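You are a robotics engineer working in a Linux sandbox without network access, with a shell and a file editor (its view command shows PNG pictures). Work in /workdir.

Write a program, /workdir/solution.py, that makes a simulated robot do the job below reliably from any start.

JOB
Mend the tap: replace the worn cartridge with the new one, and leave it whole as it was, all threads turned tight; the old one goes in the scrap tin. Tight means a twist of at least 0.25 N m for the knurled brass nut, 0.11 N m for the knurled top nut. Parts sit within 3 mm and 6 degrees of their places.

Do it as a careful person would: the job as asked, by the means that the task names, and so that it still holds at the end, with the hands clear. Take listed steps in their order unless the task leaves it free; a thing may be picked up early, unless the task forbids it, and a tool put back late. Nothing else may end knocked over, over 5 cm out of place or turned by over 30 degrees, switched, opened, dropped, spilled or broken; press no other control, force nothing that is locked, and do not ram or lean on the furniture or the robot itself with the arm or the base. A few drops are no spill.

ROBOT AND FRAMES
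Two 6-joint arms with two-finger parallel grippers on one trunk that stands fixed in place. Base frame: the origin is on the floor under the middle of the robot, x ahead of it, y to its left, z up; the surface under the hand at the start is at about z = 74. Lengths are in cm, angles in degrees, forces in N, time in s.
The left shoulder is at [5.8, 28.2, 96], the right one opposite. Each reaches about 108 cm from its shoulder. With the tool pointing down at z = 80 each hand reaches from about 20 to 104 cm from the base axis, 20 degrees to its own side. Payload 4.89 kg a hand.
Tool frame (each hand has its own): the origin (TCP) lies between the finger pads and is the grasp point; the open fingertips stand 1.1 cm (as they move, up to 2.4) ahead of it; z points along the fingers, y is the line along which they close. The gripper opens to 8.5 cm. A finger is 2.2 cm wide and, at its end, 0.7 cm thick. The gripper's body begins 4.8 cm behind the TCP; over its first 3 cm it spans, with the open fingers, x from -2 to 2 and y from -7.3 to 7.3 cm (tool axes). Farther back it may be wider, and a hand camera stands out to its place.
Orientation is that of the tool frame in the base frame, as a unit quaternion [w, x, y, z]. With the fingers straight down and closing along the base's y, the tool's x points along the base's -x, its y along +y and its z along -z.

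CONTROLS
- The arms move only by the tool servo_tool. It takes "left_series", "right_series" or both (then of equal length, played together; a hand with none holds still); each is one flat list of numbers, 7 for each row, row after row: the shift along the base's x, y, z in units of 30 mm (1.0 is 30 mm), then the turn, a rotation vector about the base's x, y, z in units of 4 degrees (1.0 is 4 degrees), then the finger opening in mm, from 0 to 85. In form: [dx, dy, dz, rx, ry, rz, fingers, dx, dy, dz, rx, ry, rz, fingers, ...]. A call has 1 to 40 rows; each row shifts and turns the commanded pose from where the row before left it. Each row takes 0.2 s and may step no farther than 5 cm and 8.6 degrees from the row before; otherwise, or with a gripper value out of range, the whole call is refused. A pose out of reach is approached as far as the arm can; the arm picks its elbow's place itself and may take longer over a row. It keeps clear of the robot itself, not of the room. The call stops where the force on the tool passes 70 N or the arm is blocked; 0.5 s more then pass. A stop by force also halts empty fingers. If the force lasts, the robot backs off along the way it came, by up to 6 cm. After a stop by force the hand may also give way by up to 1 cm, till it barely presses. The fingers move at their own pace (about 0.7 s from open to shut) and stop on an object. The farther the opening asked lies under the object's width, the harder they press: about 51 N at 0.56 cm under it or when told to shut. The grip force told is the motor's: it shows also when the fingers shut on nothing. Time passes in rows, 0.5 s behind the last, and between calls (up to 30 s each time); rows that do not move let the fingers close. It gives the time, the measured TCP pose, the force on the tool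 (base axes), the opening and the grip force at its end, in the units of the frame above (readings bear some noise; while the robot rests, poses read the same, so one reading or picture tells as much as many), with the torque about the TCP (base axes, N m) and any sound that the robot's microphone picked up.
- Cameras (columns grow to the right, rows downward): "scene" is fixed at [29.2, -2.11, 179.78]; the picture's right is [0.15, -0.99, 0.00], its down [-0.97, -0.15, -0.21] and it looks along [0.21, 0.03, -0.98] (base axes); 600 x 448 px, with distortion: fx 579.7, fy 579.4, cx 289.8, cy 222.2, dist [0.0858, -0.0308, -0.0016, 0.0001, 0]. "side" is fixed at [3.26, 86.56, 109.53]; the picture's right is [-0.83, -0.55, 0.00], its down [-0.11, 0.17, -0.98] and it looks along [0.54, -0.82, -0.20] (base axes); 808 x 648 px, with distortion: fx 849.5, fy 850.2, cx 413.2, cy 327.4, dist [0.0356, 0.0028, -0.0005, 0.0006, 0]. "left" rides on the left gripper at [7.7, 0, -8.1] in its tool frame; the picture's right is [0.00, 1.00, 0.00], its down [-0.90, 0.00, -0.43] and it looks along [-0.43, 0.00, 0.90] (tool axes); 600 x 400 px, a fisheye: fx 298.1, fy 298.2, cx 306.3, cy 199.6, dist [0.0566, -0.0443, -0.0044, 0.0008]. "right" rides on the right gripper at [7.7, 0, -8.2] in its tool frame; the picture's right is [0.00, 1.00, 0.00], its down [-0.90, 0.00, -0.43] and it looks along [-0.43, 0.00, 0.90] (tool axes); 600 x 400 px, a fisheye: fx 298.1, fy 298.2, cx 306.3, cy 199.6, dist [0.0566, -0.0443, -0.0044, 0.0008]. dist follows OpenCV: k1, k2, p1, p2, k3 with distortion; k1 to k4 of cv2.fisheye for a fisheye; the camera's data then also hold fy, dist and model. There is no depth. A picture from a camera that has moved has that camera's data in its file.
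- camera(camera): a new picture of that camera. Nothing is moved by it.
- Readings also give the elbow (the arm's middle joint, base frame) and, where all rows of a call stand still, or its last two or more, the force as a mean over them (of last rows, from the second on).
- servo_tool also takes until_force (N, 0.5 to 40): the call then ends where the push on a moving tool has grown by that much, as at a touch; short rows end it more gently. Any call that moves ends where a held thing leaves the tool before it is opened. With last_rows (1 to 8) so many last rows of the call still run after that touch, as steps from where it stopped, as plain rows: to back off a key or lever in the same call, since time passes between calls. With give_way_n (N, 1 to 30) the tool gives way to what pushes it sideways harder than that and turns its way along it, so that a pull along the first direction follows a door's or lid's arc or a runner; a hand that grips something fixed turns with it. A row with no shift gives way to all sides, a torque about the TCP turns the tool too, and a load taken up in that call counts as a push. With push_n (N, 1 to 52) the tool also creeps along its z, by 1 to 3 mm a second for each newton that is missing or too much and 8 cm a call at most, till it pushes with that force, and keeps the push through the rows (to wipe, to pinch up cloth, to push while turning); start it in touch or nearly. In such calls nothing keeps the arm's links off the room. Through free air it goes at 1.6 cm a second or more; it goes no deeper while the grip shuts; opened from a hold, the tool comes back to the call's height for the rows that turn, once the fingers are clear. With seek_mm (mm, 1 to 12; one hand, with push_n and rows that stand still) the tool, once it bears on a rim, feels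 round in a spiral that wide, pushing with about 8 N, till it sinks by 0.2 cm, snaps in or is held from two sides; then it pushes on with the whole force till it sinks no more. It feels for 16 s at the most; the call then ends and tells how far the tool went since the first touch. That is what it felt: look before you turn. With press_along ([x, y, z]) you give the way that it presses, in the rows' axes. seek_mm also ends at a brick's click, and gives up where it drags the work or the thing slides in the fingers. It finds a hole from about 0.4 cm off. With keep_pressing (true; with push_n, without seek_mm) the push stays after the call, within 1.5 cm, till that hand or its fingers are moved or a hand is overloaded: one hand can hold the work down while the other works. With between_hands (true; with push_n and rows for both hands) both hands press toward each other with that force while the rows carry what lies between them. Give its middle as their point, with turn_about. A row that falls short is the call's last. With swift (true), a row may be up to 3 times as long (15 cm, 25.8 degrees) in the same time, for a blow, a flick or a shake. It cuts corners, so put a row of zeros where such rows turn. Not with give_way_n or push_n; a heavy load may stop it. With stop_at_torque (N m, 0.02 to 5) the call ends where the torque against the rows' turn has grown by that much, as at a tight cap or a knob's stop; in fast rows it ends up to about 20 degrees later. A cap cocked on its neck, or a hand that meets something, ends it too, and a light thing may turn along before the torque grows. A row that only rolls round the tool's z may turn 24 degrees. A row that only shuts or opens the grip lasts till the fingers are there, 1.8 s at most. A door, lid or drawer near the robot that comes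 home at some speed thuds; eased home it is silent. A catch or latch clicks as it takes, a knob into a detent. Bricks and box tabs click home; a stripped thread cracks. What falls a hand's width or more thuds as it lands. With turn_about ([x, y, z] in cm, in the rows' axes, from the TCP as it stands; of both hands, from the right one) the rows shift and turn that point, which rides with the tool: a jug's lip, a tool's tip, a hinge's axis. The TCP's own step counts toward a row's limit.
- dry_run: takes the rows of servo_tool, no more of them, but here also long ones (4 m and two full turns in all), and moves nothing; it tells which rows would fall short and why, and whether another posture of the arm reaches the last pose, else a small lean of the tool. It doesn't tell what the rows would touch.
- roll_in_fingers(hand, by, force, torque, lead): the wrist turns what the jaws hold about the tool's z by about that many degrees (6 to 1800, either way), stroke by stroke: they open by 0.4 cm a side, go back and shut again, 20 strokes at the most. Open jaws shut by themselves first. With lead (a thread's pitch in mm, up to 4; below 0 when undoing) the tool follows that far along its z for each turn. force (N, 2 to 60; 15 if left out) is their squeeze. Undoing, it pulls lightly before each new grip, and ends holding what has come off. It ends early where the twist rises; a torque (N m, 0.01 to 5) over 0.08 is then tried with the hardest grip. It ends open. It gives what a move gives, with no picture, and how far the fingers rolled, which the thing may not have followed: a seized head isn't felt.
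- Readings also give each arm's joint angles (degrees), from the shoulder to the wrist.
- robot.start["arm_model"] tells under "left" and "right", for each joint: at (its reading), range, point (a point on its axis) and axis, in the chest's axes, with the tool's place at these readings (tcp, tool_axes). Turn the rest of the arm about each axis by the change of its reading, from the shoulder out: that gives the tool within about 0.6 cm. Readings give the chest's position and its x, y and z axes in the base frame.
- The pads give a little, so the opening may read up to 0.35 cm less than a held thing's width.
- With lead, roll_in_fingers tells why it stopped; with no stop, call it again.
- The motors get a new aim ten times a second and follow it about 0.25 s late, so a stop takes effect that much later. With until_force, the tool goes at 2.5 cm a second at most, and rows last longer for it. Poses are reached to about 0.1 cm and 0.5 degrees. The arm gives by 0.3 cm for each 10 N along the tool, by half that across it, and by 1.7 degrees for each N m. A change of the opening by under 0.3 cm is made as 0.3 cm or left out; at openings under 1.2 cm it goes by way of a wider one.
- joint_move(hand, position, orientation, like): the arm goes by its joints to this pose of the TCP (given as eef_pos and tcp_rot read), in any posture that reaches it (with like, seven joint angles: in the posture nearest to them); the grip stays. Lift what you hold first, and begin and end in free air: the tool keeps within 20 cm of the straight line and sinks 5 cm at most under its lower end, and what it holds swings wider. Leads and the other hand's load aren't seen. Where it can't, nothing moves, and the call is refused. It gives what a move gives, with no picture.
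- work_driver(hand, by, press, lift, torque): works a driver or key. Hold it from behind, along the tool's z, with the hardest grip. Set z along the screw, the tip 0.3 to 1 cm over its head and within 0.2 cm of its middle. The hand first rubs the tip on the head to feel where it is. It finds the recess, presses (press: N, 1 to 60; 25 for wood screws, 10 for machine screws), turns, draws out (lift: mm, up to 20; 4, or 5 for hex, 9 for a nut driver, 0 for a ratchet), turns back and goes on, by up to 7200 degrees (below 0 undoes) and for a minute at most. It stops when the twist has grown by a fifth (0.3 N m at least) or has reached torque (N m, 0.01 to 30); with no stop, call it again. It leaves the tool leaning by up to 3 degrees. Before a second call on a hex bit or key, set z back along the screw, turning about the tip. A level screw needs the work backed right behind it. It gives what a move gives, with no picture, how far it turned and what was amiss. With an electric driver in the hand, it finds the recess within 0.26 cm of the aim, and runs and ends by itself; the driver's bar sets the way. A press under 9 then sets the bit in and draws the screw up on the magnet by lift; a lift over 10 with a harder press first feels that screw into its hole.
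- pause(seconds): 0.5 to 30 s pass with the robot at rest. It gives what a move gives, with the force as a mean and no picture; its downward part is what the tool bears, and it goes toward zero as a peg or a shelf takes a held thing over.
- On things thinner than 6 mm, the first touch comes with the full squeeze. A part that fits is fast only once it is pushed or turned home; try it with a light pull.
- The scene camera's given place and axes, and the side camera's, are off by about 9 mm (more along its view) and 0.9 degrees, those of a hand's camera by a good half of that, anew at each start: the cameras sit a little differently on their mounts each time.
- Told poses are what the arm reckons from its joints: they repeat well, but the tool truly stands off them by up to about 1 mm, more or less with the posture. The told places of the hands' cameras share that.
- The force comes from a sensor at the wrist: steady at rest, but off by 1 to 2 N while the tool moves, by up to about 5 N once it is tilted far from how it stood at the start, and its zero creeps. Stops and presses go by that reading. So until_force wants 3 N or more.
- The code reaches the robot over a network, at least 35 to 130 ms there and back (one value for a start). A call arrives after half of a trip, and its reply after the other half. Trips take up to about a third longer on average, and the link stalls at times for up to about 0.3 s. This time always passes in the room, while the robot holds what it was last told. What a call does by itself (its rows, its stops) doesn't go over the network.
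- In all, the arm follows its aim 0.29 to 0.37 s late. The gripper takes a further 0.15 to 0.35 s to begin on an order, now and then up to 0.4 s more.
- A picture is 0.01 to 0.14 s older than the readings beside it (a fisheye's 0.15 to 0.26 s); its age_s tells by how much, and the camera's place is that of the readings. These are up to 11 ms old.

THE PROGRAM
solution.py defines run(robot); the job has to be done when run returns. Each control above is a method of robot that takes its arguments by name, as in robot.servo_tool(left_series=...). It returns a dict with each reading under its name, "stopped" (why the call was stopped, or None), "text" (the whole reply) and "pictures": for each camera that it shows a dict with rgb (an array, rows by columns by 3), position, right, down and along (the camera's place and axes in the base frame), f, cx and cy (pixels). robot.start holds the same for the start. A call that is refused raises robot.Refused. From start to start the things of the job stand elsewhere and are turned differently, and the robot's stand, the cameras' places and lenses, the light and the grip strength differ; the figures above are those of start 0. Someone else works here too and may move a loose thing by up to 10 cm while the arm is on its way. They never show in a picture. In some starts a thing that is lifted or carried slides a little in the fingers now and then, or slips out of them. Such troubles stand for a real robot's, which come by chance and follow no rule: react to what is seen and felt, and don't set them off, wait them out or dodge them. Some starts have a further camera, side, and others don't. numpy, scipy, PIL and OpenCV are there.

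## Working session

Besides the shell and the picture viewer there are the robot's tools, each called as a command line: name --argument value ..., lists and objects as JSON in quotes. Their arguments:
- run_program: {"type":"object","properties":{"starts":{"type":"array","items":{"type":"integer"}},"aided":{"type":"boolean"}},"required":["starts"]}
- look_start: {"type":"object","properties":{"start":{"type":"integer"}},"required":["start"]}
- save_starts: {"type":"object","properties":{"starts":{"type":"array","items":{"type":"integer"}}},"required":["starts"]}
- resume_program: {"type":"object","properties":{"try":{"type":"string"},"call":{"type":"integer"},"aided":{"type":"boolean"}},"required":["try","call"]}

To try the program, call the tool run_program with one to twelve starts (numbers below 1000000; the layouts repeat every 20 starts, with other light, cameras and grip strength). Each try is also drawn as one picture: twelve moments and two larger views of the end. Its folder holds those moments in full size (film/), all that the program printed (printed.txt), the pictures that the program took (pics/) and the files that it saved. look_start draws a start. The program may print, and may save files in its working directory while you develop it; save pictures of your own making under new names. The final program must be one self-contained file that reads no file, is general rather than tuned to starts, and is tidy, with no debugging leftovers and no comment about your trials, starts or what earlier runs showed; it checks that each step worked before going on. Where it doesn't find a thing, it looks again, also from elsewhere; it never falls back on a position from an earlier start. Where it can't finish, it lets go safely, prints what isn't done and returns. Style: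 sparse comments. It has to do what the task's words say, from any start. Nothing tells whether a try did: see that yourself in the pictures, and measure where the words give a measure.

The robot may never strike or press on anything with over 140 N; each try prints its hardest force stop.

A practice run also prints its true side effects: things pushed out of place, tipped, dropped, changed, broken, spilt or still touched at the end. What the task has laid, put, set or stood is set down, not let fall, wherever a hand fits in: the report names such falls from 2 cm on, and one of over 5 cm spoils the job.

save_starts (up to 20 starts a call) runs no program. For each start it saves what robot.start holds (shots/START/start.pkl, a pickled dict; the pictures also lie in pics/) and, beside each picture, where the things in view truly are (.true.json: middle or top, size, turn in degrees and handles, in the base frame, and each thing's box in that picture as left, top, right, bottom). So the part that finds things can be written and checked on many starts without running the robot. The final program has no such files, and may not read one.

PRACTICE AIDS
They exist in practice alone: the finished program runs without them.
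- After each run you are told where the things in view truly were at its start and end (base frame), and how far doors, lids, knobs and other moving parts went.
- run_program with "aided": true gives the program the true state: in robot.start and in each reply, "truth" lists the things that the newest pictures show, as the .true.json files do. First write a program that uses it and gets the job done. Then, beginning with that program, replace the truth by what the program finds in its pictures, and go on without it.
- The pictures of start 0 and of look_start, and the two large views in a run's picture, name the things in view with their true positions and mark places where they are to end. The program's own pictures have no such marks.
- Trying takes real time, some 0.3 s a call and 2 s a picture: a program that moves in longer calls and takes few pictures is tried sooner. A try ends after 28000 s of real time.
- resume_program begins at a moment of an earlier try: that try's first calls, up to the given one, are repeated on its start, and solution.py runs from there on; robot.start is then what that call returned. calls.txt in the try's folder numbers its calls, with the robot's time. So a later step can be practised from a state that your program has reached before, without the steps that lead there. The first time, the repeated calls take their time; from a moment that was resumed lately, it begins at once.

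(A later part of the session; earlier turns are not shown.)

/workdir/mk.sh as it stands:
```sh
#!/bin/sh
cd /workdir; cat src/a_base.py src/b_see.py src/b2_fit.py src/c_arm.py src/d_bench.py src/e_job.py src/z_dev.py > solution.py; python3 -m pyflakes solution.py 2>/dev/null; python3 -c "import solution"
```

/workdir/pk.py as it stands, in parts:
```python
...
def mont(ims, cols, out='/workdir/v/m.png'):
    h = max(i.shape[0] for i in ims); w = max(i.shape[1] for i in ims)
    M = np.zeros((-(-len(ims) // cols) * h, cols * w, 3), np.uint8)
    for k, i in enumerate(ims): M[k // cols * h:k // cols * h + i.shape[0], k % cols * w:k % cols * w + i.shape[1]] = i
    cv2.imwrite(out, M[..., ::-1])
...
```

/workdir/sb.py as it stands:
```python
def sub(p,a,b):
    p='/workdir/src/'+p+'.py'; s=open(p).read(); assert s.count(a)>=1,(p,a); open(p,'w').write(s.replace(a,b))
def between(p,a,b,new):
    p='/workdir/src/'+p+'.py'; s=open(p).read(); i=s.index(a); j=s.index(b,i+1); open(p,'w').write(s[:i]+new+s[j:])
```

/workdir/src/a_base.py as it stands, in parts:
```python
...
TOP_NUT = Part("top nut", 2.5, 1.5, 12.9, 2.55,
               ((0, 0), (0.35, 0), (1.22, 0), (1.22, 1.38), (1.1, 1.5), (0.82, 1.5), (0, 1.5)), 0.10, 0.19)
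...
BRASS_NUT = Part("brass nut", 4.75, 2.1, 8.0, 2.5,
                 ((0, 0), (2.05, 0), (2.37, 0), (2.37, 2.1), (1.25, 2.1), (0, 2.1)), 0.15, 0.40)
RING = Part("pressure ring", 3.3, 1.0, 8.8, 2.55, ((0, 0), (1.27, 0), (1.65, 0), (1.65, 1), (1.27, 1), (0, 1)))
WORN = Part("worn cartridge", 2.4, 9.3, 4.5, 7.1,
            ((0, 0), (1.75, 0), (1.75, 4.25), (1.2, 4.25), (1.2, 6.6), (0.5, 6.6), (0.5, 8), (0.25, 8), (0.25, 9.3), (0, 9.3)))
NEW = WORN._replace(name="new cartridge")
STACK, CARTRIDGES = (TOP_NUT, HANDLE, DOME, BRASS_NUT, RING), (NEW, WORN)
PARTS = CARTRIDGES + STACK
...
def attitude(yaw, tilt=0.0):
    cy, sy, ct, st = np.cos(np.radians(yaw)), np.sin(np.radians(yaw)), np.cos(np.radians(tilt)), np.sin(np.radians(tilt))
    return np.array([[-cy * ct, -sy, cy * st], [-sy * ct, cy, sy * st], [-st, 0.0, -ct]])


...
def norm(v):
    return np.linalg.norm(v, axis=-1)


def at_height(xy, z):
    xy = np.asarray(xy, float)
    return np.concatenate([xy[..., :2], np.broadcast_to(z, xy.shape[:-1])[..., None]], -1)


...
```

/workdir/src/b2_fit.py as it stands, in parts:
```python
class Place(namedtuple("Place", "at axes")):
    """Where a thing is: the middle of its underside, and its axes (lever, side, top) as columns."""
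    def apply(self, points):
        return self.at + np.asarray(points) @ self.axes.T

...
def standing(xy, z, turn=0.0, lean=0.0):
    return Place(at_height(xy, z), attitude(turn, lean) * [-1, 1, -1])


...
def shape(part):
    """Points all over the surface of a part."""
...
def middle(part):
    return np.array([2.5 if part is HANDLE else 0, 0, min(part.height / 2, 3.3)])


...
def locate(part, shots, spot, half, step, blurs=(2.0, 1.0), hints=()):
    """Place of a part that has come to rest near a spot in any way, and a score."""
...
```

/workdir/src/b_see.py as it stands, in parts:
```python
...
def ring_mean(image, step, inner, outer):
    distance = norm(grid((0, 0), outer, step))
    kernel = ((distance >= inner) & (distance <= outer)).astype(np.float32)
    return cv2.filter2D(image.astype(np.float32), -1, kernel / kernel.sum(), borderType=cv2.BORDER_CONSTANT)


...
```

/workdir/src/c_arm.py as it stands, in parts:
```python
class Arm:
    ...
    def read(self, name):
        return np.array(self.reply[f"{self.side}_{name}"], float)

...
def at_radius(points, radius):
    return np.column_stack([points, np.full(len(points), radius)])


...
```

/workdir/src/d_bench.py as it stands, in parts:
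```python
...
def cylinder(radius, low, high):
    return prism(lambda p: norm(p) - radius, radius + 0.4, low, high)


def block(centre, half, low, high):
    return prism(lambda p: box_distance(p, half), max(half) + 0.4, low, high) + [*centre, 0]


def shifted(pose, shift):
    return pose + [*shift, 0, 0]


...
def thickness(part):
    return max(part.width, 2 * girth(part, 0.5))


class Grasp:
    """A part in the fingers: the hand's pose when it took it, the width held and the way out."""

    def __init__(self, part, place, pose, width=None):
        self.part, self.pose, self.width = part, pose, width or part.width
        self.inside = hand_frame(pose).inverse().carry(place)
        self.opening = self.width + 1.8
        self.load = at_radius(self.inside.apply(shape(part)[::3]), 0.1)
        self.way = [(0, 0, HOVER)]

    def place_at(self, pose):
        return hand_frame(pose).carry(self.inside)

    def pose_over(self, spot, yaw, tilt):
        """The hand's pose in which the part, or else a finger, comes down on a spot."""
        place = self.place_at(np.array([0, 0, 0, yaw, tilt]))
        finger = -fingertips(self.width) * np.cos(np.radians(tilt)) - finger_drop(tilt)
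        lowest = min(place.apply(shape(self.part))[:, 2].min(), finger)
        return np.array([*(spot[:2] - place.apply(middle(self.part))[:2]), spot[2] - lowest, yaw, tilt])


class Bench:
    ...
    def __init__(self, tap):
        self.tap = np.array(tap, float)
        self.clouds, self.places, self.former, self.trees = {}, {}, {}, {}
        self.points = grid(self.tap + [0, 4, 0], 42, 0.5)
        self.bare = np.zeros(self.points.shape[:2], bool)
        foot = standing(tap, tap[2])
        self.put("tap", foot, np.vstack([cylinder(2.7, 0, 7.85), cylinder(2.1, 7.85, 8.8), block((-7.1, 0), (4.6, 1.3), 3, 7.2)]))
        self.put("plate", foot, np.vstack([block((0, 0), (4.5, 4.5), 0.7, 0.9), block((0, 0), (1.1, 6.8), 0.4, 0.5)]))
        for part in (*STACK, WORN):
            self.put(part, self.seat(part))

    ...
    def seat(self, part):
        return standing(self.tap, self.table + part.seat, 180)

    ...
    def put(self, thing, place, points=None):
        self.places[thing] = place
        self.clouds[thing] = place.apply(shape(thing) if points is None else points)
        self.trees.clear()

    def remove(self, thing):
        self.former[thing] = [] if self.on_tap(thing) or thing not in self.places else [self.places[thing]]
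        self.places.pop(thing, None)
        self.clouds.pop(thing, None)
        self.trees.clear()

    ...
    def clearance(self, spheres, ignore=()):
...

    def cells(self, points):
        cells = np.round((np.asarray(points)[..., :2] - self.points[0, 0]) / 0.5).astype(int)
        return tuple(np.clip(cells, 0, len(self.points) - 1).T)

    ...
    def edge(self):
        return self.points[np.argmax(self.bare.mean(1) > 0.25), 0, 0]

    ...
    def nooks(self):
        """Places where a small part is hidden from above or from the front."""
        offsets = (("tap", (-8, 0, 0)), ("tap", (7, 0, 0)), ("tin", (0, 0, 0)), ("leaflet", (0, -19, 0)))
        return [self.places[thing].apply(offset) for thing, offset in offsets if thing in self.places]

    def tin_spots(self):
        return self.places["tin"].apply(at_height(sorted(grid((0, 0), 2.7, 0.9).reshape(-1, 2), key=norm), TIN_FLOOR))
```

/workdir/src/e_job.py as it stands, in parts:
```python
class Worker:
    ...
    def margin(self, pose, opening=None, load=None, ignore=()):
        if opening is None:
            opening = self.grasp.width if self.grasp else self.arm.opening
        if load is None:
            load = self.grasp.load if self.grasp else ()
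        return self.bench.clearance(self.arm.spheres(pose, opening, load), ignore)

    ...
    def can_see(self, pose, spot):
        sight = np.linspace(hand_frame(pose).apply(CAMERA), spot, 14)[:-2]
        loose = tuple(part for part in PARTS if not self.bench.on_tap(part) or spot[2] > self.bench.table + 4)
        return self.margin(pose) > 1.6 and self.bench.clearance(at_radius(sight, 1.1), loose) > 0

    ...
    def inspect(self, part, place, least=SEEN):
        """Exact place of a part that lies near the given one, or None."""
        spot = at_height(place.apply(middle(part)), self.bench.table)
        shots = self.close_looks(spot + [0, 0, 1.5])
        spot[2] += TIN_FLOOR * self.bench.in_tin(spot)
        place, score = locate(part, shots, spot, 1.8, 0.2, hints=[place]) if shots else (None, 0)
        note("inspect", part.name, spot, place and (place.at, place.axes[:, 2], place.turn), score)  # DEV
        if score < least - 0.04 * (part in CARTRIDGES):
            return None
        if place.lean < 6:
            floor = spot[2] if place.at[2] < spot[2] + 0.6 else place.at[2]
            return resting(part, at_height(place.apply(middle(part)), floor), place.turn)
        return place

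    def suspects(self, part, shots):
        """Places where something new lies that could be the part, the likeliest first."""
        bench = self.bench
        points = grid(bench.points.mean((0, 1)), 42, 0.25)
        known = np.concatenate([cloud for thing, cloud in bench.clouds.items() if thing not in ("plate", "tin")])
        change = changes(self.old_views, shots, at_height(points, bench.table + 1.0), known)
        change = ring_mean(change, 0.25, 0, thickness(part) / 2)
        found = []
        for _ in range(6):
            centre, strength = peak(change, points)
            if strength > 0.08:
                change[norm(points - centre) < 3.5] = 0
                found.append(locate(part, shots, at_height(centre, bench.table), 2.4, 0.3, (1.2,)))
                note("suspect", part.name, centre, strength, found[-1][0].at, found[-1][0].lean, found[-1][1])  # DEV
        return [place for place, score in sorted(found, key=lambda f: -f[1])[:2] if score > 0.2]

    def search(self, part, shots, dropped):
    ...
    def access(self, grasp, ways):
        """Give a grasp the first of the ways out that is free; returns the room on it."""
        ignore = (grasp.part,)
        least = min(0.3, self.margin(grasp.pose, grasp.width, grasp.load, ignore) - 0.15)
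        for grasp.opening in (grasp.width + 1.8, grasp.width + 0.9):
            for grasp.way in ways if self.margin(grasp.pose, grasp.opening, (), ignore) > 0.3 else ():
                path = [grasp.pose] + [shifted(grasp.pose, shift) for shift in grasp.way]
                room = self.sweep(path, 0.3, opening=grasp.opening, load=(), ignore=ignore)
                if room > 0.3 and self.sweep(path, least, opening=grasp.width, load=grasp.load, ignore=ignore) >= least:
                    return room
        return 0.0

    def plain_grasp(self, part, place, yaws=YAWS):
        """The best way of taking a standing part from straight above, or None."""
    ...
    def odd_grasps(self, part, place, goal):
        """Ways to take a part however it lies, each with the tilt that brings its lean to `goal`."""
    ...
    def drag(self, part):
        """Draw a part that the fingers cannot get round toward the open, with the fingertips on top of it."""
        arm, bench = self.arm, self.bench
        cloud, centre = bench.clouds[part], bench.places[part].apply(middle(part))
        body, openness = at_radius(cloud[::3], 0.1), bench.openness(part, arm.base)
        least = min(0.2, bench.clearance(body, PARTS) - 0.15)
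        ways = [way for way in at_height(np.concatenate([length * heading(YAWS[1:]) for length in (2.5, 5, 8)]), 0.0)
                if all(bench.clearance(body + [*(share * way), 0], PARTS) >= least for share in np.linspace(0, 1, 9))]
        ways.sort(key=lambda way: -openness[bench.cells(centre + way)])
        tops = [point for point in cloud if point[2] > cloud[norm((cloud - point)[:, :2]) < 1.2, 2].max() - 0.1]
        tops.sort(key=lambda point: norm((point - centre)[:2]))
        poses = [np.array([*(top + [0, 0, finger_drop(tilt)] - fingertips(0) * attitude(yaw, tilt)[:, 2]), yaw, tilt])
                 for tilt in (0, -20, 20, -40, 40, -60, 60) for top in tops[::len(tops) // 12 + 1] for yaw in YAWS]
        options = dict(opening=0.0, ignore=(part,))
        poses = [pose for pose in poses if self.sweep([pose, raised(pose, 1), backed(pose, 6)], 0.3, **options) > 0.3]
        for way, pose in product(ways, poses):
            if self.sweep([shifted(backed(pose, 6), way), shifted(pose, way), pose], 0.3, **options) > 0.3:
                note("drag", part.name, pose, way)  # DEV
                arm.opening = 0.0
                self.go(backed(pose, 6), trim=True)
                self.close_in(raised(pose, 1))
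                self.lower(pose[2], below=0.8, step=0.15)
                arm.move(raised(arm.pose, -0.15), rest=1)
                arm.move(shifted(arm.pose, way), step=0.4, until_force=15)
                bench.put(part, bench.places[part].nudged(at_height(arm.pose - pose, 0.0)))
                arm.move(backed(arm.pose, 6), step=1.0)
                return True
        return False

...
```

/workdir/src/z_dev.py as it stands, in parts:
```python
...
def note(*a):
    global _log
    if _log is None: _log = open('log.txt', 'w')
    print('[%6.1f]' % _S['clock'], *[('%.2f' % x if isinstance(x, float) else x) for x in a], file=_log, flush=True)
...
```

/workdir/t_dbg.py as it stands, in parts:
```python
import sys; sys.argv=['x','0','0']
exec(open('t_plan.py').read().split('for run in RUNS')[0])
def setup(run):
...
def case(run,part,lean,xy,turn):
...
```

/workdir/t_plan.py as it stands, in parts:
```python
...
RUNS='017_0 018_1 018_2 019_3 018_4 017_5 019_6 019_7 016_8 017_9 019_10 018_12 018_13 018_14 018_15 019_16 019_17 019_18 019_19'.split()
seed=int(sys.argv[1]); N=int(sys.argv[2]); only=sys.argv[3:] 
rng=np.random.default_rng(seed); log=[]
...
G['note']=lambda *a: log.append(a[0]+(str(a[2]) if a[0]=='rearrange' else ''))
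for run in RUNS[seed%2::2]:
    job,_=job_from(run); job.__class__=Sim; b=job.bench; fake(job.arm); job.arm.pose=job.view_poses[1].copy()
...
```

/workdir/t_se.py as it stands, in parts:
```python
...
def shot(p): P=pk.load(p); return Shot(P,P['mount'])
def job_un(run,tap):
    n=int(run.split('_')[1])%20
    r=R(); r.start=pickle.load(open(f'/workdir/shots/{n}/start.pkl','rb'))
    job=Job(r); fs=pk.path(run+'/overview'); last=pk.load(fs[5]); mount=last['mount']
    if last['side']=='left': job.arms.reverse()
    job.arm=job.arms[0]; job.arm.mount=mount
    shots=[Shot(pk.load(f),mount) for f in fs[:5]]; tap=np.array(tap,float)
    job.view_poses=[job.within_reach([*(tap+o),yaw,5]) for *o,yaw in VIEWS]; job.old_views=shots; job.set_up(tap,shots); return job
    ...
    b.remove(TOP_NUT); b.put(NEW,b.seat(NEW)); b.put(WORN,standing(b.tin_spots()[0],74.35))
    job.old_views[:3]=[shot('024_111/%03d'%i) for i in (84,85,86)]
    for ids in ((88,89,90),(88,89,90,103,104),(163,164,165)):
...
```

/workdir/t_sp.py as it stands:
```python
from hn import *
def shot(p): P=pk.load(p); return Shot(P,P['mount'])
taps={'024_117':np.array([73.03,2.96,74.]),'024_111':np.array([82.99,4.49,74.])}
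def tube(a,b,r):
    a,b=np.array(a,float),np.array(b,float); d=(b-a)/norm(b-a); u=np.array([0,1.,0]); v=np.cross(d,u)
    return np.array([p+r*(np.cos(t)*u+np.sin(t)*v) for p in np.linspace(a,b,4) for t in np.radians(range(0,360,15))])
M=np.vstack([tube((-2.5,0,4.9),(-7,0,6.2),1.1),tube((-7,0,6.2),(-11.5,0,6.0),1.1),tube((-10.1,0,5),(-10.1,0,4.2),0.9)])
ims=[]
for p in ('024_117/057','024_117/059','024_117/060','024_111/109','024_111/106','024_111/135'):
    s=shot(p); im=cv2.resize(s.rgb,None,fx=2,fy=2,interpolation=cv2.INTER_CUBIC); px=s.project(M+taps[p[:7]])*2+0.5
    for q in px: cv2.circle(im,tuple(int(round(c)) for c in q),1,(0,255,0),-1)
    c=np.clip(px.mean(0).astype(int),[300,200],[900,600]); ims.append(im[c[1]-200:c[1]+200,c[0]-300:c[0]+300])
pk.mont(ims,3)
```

```bash
cd /workdir; cat > ed2.py <<'E'
from sb import *
sub('e_job','''        change = ring_mean(change, 0.25, 0, thickness(part) / 2)
''','''        change *= (norm(points - self.arm.base[:2]) < 100) & (points[..., 0] > bench.edge())
        change = ring_mean(change, 0.25, 0, thickness(part) / 2)
''')
sub('e_job','''        return [place for place, score in sorted(found, key=lambda f: -f[1])[:2] if score > 0.2]
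''','''        return [place for place, score in sorted(found, key=lambda f: -f[1]) if score > 0.2 and bench.admits(part, place)][:2]
''')
sub('e_job','if score < least - 0.04 * (part in CARTRIDGES):','if score < least - 0.04 * (part in CARTRIDGES) or not self.bench.admits(part, place):')
sub('d_bench','''    def cells(self, points):''','''    def admits(self, part, place):
        """Whether a part can lie in a place, rather than inside something else."""
        return self.clearance(at_radius(place.apply([middle(part)]), 0.45), (part, "tap")) > 0

    def cells(self, points):''')
E
python ed2.py; ./mk.sh; cat > t_se2.py <<'E'
from t_se import *
exec(open('t_plan.py').read().split('for run in RUNS')[0].split('\n',1)[1].replace('sys.argv[1]','0').replace('sys.argv[2]','0')) if 0 else None
job=job_un('024_111',(83,2.96,74)); b=job.bench
b.remove(TOP_NUT); b.put(NEW,b.seat(NEW)); b.put(WORN,standing(b.tin_spots()[0],74.35))
job.old_views[:3]=[shot('024_111/%03d'%i) for i in (84,85,86)]
print([(p.at,p.lean) for p in job.suspects(TOP_NUT,[shot('024_111/%03d'%i) for i in (88,89,90,103,104)])])
close=[shot('024_111/%03d'%i) for i in (106,135)]
t=time.time(); p,s=locate(TOP_NUT,close,b.nooks()[0],4.5,0.3); print(p.at,p.lean,s,time.time()-t)
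print(b.admits(TOP_NUT,Place(np.array([78.85,-7.92,75.32]),standing((0,0),0,90,97).axes)))
job.arm.opening=6
for n in b.nooks():
    spot=n+[0,0,1.5]; out=[]
    for side in (-90, 0, 90, 165):
        poses = [np.array([*(spot - distance * attitude(side + turn, tilt)[:, 2]), side + turn, tilt]) for distance in (9, 13, 18, 24) for tilt in (20, 0, -20,40) for turn in (0, 30, -30)]
        out.append(next((pose-[*spot,0,0] for pose in poses if job.can_see(pose, spot)), None))
    print(n,out)
b.put(TOP_NUT,standing((74.1,2.76),74)); pl=b.places[TOP_NUT]
print(job.plain_grasp(TOP_NUT,pl),[(g.pose,g.way,f) for g,f in job.odd_grasps(TOP_NUT,pl,0)[:3]])
E
python t_se2.py
```

```text
  note find_leaflet [87.75 33.96] -10.5 0.5364539623260498
  note find_wall [112.5   16.46] 0.0 0.4986688196659088
  note find_tin [ 77.   -14.54] 0.0 0.7763627767562866
  note cartridge [74.53  7.14 74.  ] 0.3347171826704133
  note suspect top nut [74.    1.71] 0.13556121289730072 [73.54  3.37 75.32] 91.39648806574785 0.24385296727855796
  note suspect top nut [ 75.   -12.54] 0.12420980632305145 [ 75.28 -13.2   76.  ] 160.88671625352097 0.3603328222351506
  note suspect top nut [77.75 -4.79] 0.1045570969581604 [77.3  -7.67 75.81] 101.86192830697426 0.3142666356290106
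[(array([77.3 , -7.67, 75.81]), np.float64(101.86192830697426)), (array([73.54,  3.37, 75.32]), np.float64(91.39648806574785))]
[74.09  2.82 73.97] 1.0365490494969705 0.4949787933860335 0.679093599319458
False
[75.    2.96 74.  ] [array([  0.  ,   4.45,  12.22, -90.  ,  20.  ]), None, array([ 0.  , -4.45, 12.22, 90.  , 20.  ]), None]
[90.    2.96 74.  ] [None, None, None, None]
[ 77.   -14.54  74.  ] [array([  0.  ,   3.08,   8.46, -90.  ,  20.  ]), array([-3.08,  0.  ,  8.46,  0.  , 20.  ]), array([  0.  ,   3.08,   8.46,  90.  , -20.  ]), array([ -2.18,   2.18,   8.46, 135.  , -20.  ])]
[84.29 15.28 74.  ] [None, array([-5.33, -3.08, 16.91, 30.  , 20.  ]), array([ 0.  , -6.16, 16.91, 90.  , 20.  ]), None]
None [(array([  72.97,    2.76,   76.62, -180.  ,  -45.  ]), [(0, 0, 6.5)], np.float64(-45.0)), (array([72.97,  2.76, 76.62,  0.  , 45.  ]), [(0, 0, 6.5)], np.float64(45.0))]
```

```bash
cd /workdir; sed -i 's/82.99,4.49/83.0,2.96/; s/^M=.*/M=np.vstack([tube((-2.5,0,4.0),(-6.6,0,5.6),1.1),tube((-6.6,0,5.6),(-10.8,0,6.0),1.1),tube((-9.6,0,5),(-9.6,0,3.7),0.95)])/' t_sp.py; python t_sp.py
```

```text
(no output)
```

View /workdir/v/m.png

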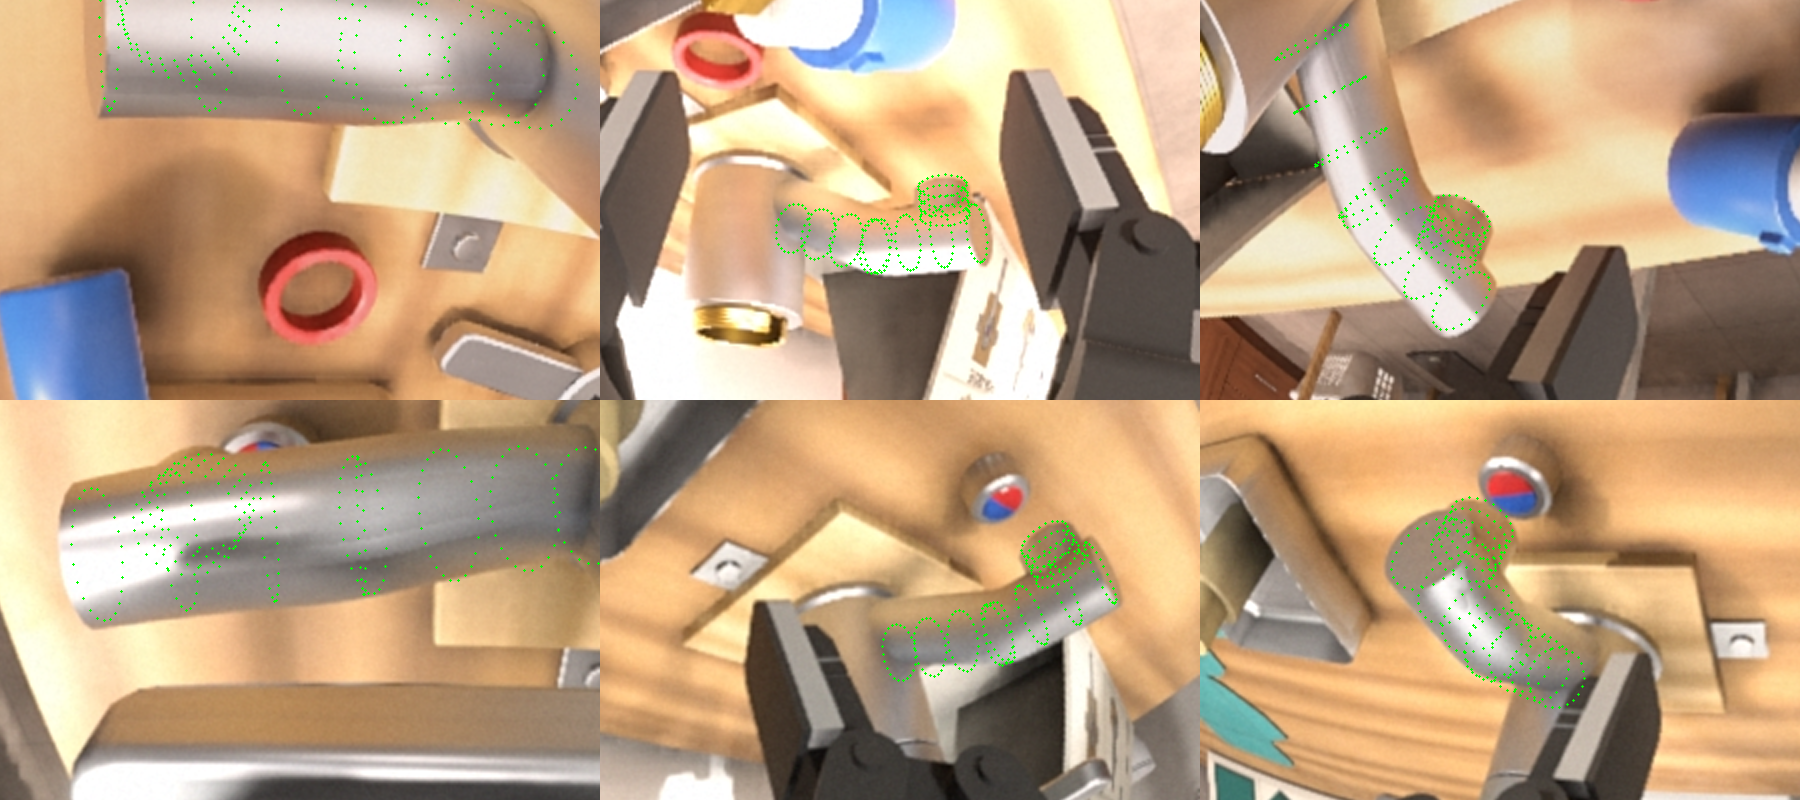

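```bash
cd /workdir; cat > ed3.py <<'E'
from sb import *
sub('d_bench','np.vstack([cylinder(2.7, 0, 7.85), cylinder(2.1, 7.85, 8.8), block((-7.1, 0), (4.6, 1.3), 3, 7.2)])','np.vstack([cylinder(2.7, 0, 7.85), cylinder(2.1, 7.85, 8.8), spout()])')
sub('d_bench','''def shifted(pose, shift):''','''def spout():
    run, angle = np.meshgrid(np.arange(2.4, 11.2, 0.35), np.radians(range(0, 360, 20)))
    height = np.interp(run, [2.5, 6.6, 11], [4.0, 5.6, 6.0]) + 1.25 * np.sin(angle)
    tube = np.stack([-run, 1.2 * np.cos(angle), height], -1).reshape(-1, 3)
    return np.vstack([tube, cylinder(1.0, 3.6, 5) - [9.6, 0, 0]])


def shifted(pose, shift):''')
sub('d_bench','''        self.load = at_radius(self.inside.apply(shape(part)[::3]), 0.1)
''','''        self.load = solid(part, self.inside)
''')
sub('d_bench','''class Grasp:''','''def solid(part, place):
    """Spheres for a part: small ones on its surface and one that fills its core."""
    core = min(part.height / 2, 1.7)
    return np.vstack([at_radius(place.apply(shape(part)[::3]), 0.1), [*place.apply([0, 0, core]), core]])


class Grasp:''')
sub('e_job','''        least = min(0.3, self.margin(grasp.pose, grasp.width, grasp.load, ignore) - 0.15)
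''','''        if self.margin(grasp.pose, grasp.width, (), ignore) < 0.15:
            return 0.0
        least = min(0.3, self.margin(grasp.pose, grasp.width, grasp.load, ignore) - 0.15)
''')
sub('e_job','body, openness = at_radius(cloud[::3], 0.1), bench','body, openness = solid(part, bench.places[part]), bench')
E
python ed3.py; ./mk.sh; python t_se2.py | tail -12; cat t_plan.py
```

```text
  note cartridge [74.53  7.14 74.  ] 0.3347171826704133
  note suspect top nut [74.    2.71] 0.4383387863636017 [74.03  4.43 75.45] 100.62869786516814 0.25273012894329777
  note suspect top nut [ 75.   -12.54] 0.12420064955949783 [ 75.28 -13.2   76.  ] 160.88671625352097 0.3603328222351506
  note suspect top nut [77.75 -4.79] 0.10455998033285141 [77.3  -7.67 75.81] 101.86192830697426 0.3142666356290106
[(array([77.3 , -7.67, 75.81]), np.float64(101.86192830697426)), (array([74.03,  4.43, 75.45]), np.float64(100.62869786516814))]
[74.09  2.82 73.97] 1.0365490494969705 0.4949787933860335 0.7776997089385986
False
[75.    2.96 74.  ] [array([ -2.89,   5.01,   6.89, -60.  ,  40.  ]), array([-10.02,  -5.79,  13.79,  30.  ,  40.  ]), array([-2.89, -5.01,  6.89, 60.  , 40.  ]), None]
[90.    2.96 74.  ] [None, None, None, None]
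[ 77.   -14.54  74.  ] [array([  0.  ,   3.08,   8.46, -90.  ,  20.  ]), array([-3.08,  0.  ,  8.46,  0.  , 20.  ]), array([  0.  ,   3.08,   8.46,  90.  , -20.  ]), array([ -2.18,   2.18,   8.46, 135.  , -20.  ])]
[84.29 15.28 74.  ] [None, array([-5.33, -3.08, 16.91, 30.  , 20.  ]), array([ 0.  , -6.16, 16.91, 90.  , 20.  ]), None]
None [(array([ 73.74,   4.1 ,  76.47, 105.  , -60.  ]), [array([-1.46,  5.44,  3.25])], np.float64(-60.0))]
# offline: random resting places, is there a plan to get the part upright and handy?
import sys, time
from hn import *
RUNS='017_0 018_1 018_2 019_3 018_4 017_5 019_6 019_7 016_8 017_9 019_10 018_12 018_13 018_14 018_15 019_16 019_17 019_18 019_19'.split()
seed=int(sys.argv[1]); N=int(sys.argv[2]); only=sys.argv[3:] 
rng=np.random.default_rng(seed); log=[]
class Sim(Job):
    def snap(s,*a): pass
    def inspect(s,part,place,least=0): return resting(part,at_height(place.apply(middle(part)),s.bench.table+TIN_FLOOR*s.bench.in_tin(place.at)),place.turn) if place.lean<6 else place
    def go(s,goal,trim=False):
        if s.margin(goal)<0.1: raise Setback('no room')
        s.route(goal); s.arm.pose=np.array(goal,float)
    def check_grip(s): pass
    def close_in(s,*p): s.arm.pose=np.array(p[-1])
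    def lower(s,z,*a,**k): s.arm.pose[2]=z; return 0.0
def fake(arm):
    def move(*g,**k): arm.pose=np.array(g[-1],float)
    arm.move=move; arm.send=lambda *a,**k:None
G['note']=lambda *a: log.append(a[0]+(str(a[2]) if a[0]=='rearrange' else ''))
for run in RUNS[seed%2::2]:
    job,_=job_from(run); job.__class__=Sim; b=job.bench; fake(job.arm); job.arm.pose=job.view_poses[1].copy()
    for part in STACK:
        g=Grasp(part,b.places[part],grip_pose(part,b.places[part],15)); b.remove(part); b.put(part,g.place_at(job.parking(g,0,15)))
    b.remove(WORN); b.put(WORN,standing(b.tin_spots()[0],b.table+TIN_FLOOR))
    base=dict(b.places)
    for k in range(N):
        part=PARTS[rng.integers(7)]
        if only and part.name.split()[0] not in only: part=[p for p in PARTS if p.name.split()[0]==only[0]][0]
        for p in PARTS: b.put(p,base[p])
        b.remove(part)
        if part is not WORN and part is not NEW: b.put(NEW,b.seat(NEW))
        while True:
            lean=90 if part in CARTRIDGES else rng.choice([0,180,180,90] if part not in (HANDLE,RING) else [0,180] if part is HANDLE else [0,0,90])
            xy=b.tap[:2]+rng.normal(0,9,2); z=b.table+TIN_FLOOR*b.in_tin(at_height(xy,74))
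            if np.abs(xy-b.tap[:2]).max()<4.3: z=b.table+0.9
            pl=resting(part,at_height(xy,z),rng.uniform(-180,180),lean); pts=pl.apply(shape(part))
            if b.clearance(at_radius(pts+[0,0,0.25*(z>74.5)],0.0))>0.22 and abs(pts[:,0]-b.tap[0]).max()<17.3: break
        b.put(part,pl); log.clear(); t=time.time(); res='loop'; job.arm.pose=job.view_poses[1].copy(); job.grasp=None
        try:
            for i in range(6):
                if (b.in_tin(b.clouds[part]) if part is WORN else job.plain_grasp(part,b.places[part])): res='ok'; break
                job.arm.pose=job.view_poses[1].copy(); job.rearrange(part,0,part is WORN)
        except Setback as e: res=str(e)
        print(run,part.name,'lean',lean,(xy-b.tap[:2]).round(1),round(pl.turn),log,res,'%.0fs'%(time.time()-t),flush=True)
```

```bash
cd /workdir; cat > ed4.py <<'E'
from sb import *
sub('d_bench','''    core = min(part.height / 2, 1.7)
    return np.vstack([at_radius(place.apply(shape(part)[::3]), 0.1), [*place.apply([0, 0, core]), core]])''','''    core = min(part.height / 2, 2.0)
    return np.vstack([at_radius(place.apply(shape(part)[::3]), 0.1), [*place.apply([0, 0, core]), min(core, 1.0)]])''')
sub('e_job','''                found.append(locate(part, shots, at_height(centre, bench.table), 2.4, 0.3, (1.2,)))
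                note("suspect", part.name, centre, strength, found[-1][0].at, found[-1][0].lean, found[-1][1])  # DEV
        return [place for place, score in sorted(found, key=lambda f: -f[1]) if score > 0.2 and bench.admits(part, place)][:2]
''','''                place, score = locate(part, shots, at_height(centre, bench.table), 2.4, 0.3, (1.2,))
                note("suspect", part.name, centre, strength, place.at, place.lean, score)  # DEV
                if score > 0.2 and bench.admits(part, place):
                    found.append((score + 0.3 * min(strength, 0.5), place))
        return [place for _, place in sorted(found, key=lambda entry: -entry[0])[:2]]
''')
E
python ed4.py; ./mk.sh
sed -e 's/xy=b.tap\[:2\]+rng.normal(0,9,2)/xy=b.tap[:2]+[rng.uniform(-13,-5),rng.uniform(-3,3)]/' -e 's/^            lean=90 if part in CARTRIDGES else .*/            lean=0/' -e 's/if b.clearance(at_radius(pts+\[0,0,0.25\*(z>74.5)\],0.0))>0.22/if b.clearance(solid(part,pl))>0.15/' t_plan.py > t_plan2.py
(timeout 550 python t_plan2.py 0 4 > o0.txt 2>&1 &  timeout 550 python t_plan2.py 1 4 > o1.txt 2>&1; wait); cat o0.txt o1.txt | grep -c ' ok '; cat o0.txt o1.txt | grep -v ' ok ' | cut -c1-200
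```

```text
57
018_4 brass nut lean 0 [-8.8  0.5] -128 [] the hand cannot get at the brass nut 1s
018_4 pressure ring lean 0 [-8.2  0.5] -152 [] the hand cannot get at the pressure ring 1s
018_4 handle lean 0 [-10.7  -0.1] -174 [] the hand cannot get at the handle 1s
018_13 brass nut lean 0 [-8.3 -0.5] 9 [] the hand cannot get at the brass nut 1s
```

```bash
cd /workdir; cat o0.txt o1.txt | wc -l; grep -c drag o0.txt o1.txt; tail -n 3 o0.txt o1.txt | cut -c1-160; cat > t_dbg2.py <<'E'
from t_dbg import *
pk.mont([case('018_4',BRASS_NUT,0,(-8.8,0.5),0),case('018_4',RING,0,(-8.2,0.5),0),case('018_13',BRASS_NUT,0,(-8.3,-0.5),0)],3)
E
python t_dbg2.py
```

```text
61
o0.txt:9
o1.txt:7
==> o0.txt <==
019_19 brass nut lean 0 [-8.6  2.4] 158 ['rearrange0', 'set down'] ok 2s
019_19 worn cartridge lean 0 [-11.8   2. ] -122 ['rearrange0', 'set down'] ok 1s
019_19 pressure ring lean 0 [-11.4   2.7] -13 [] ok 0s

==> o1.txt <==
017_9 dome lean 0 [-9.4  2.7] 163 ['drag'] ok 4s
017_9 handle lean 0 [-12.2   1.4] 54 ['rearrange0', 'set down'] ok 1s
018_12 new cartridge lean 0 [-12.9  -1.5] -67 ['rearrange0', 'set down'] ok 4s
the hand cannot get at the brass nut
018_4 brass nut [58. -7. 74.] [array([-9.,  0.])] [0, 0, 0]
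the hand cannot get at the pressure ring
018_4 pressure ring [58. -7. 74.] [array([-8.,  0.])] [0, 0, 0]
018_13 brass nut [78. 13. 74.] [array([-8., -0.]), array([-16.,  -0.]), array([-8., 18.]), array([-9., 26.]), array([-8., 18.]), array([-9., 26.])] [124, 114, 0]
```

View /workdir/v/m.png

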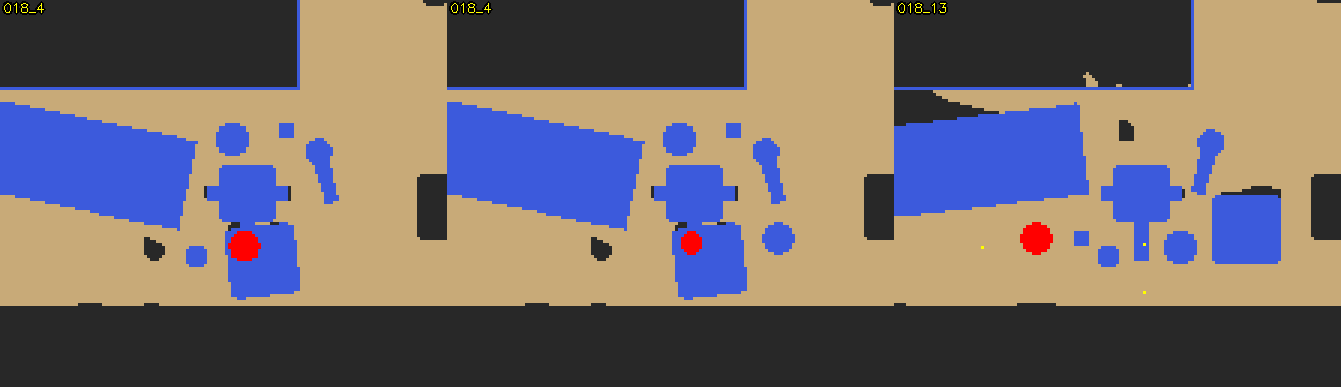

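```bash
cd /workdir; python - <<'E'
from sb import *
sub('e_job','''                if all(bench.clearance(body + [*(share * way), 0], PARTS) >= least for share in np.linspace(0, 1, 9))]
''','''                if centre[0] + way[0] > min(bench.edge() + 2.5, centre[0])
                and all(bench.clearance(body + [*(share * way), 0], PARTS) >= least for share in np.linspace(0, 1, 9))]
''')
E
./mk.sh; sed -i '1a import faulthandler; faulthandler.dump_traceback_later(200,exit=True)' t_plan2.py; python t_plan2.py 1 4 2>&1 | tail -14 | cut -c1-150
```

```text
017_5 dome lean 0 [-7.5 -1.9] -37 ['drag'] ok 2s
019_7 handle lean 0 [-10.9  -0.5] -142 ['rearrange0', 'set down'] ok 2s
019_7 new cartridge lean 0 [-9.9  2.8] 45 ['rearrange0', 'set down'] ok 4s
019_7 brass nut lean 0 [-8.8 -1.1] -38 ['rearrange0', 'set down'] ok 2s
019_7 dome lean 0 [-10.   -0.7] 1 ['drag'] ok 2s
017_9 new cartridge lean 0 [-12.7  -1.9] 63 ['rearrange0', 'set down'] ok 6s
017_9 new cartridge lean 0 [-12.6  -2. ] -111 ['rearrange0', 'set down'] ok 6s
017_9 dome lean 0 [-9.4  2.7] 163 ['drag'] ok 4s
017_9 handle lean 0 [-12.2   1.4] 54 ['rearrange0', 'set down'] ok 1s
018_12 new cartridge lean 0 [-12.9  -1.5] -67 ['rearrange0', 'set down'] ok 4s
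Timeout (0:03:20)!
Thread 0x00007f070d4c4780 (most recent call first):
  File "sol", line 860 in clearance
  File "/workdir/t_plan2.py", line 38 in <module>
```

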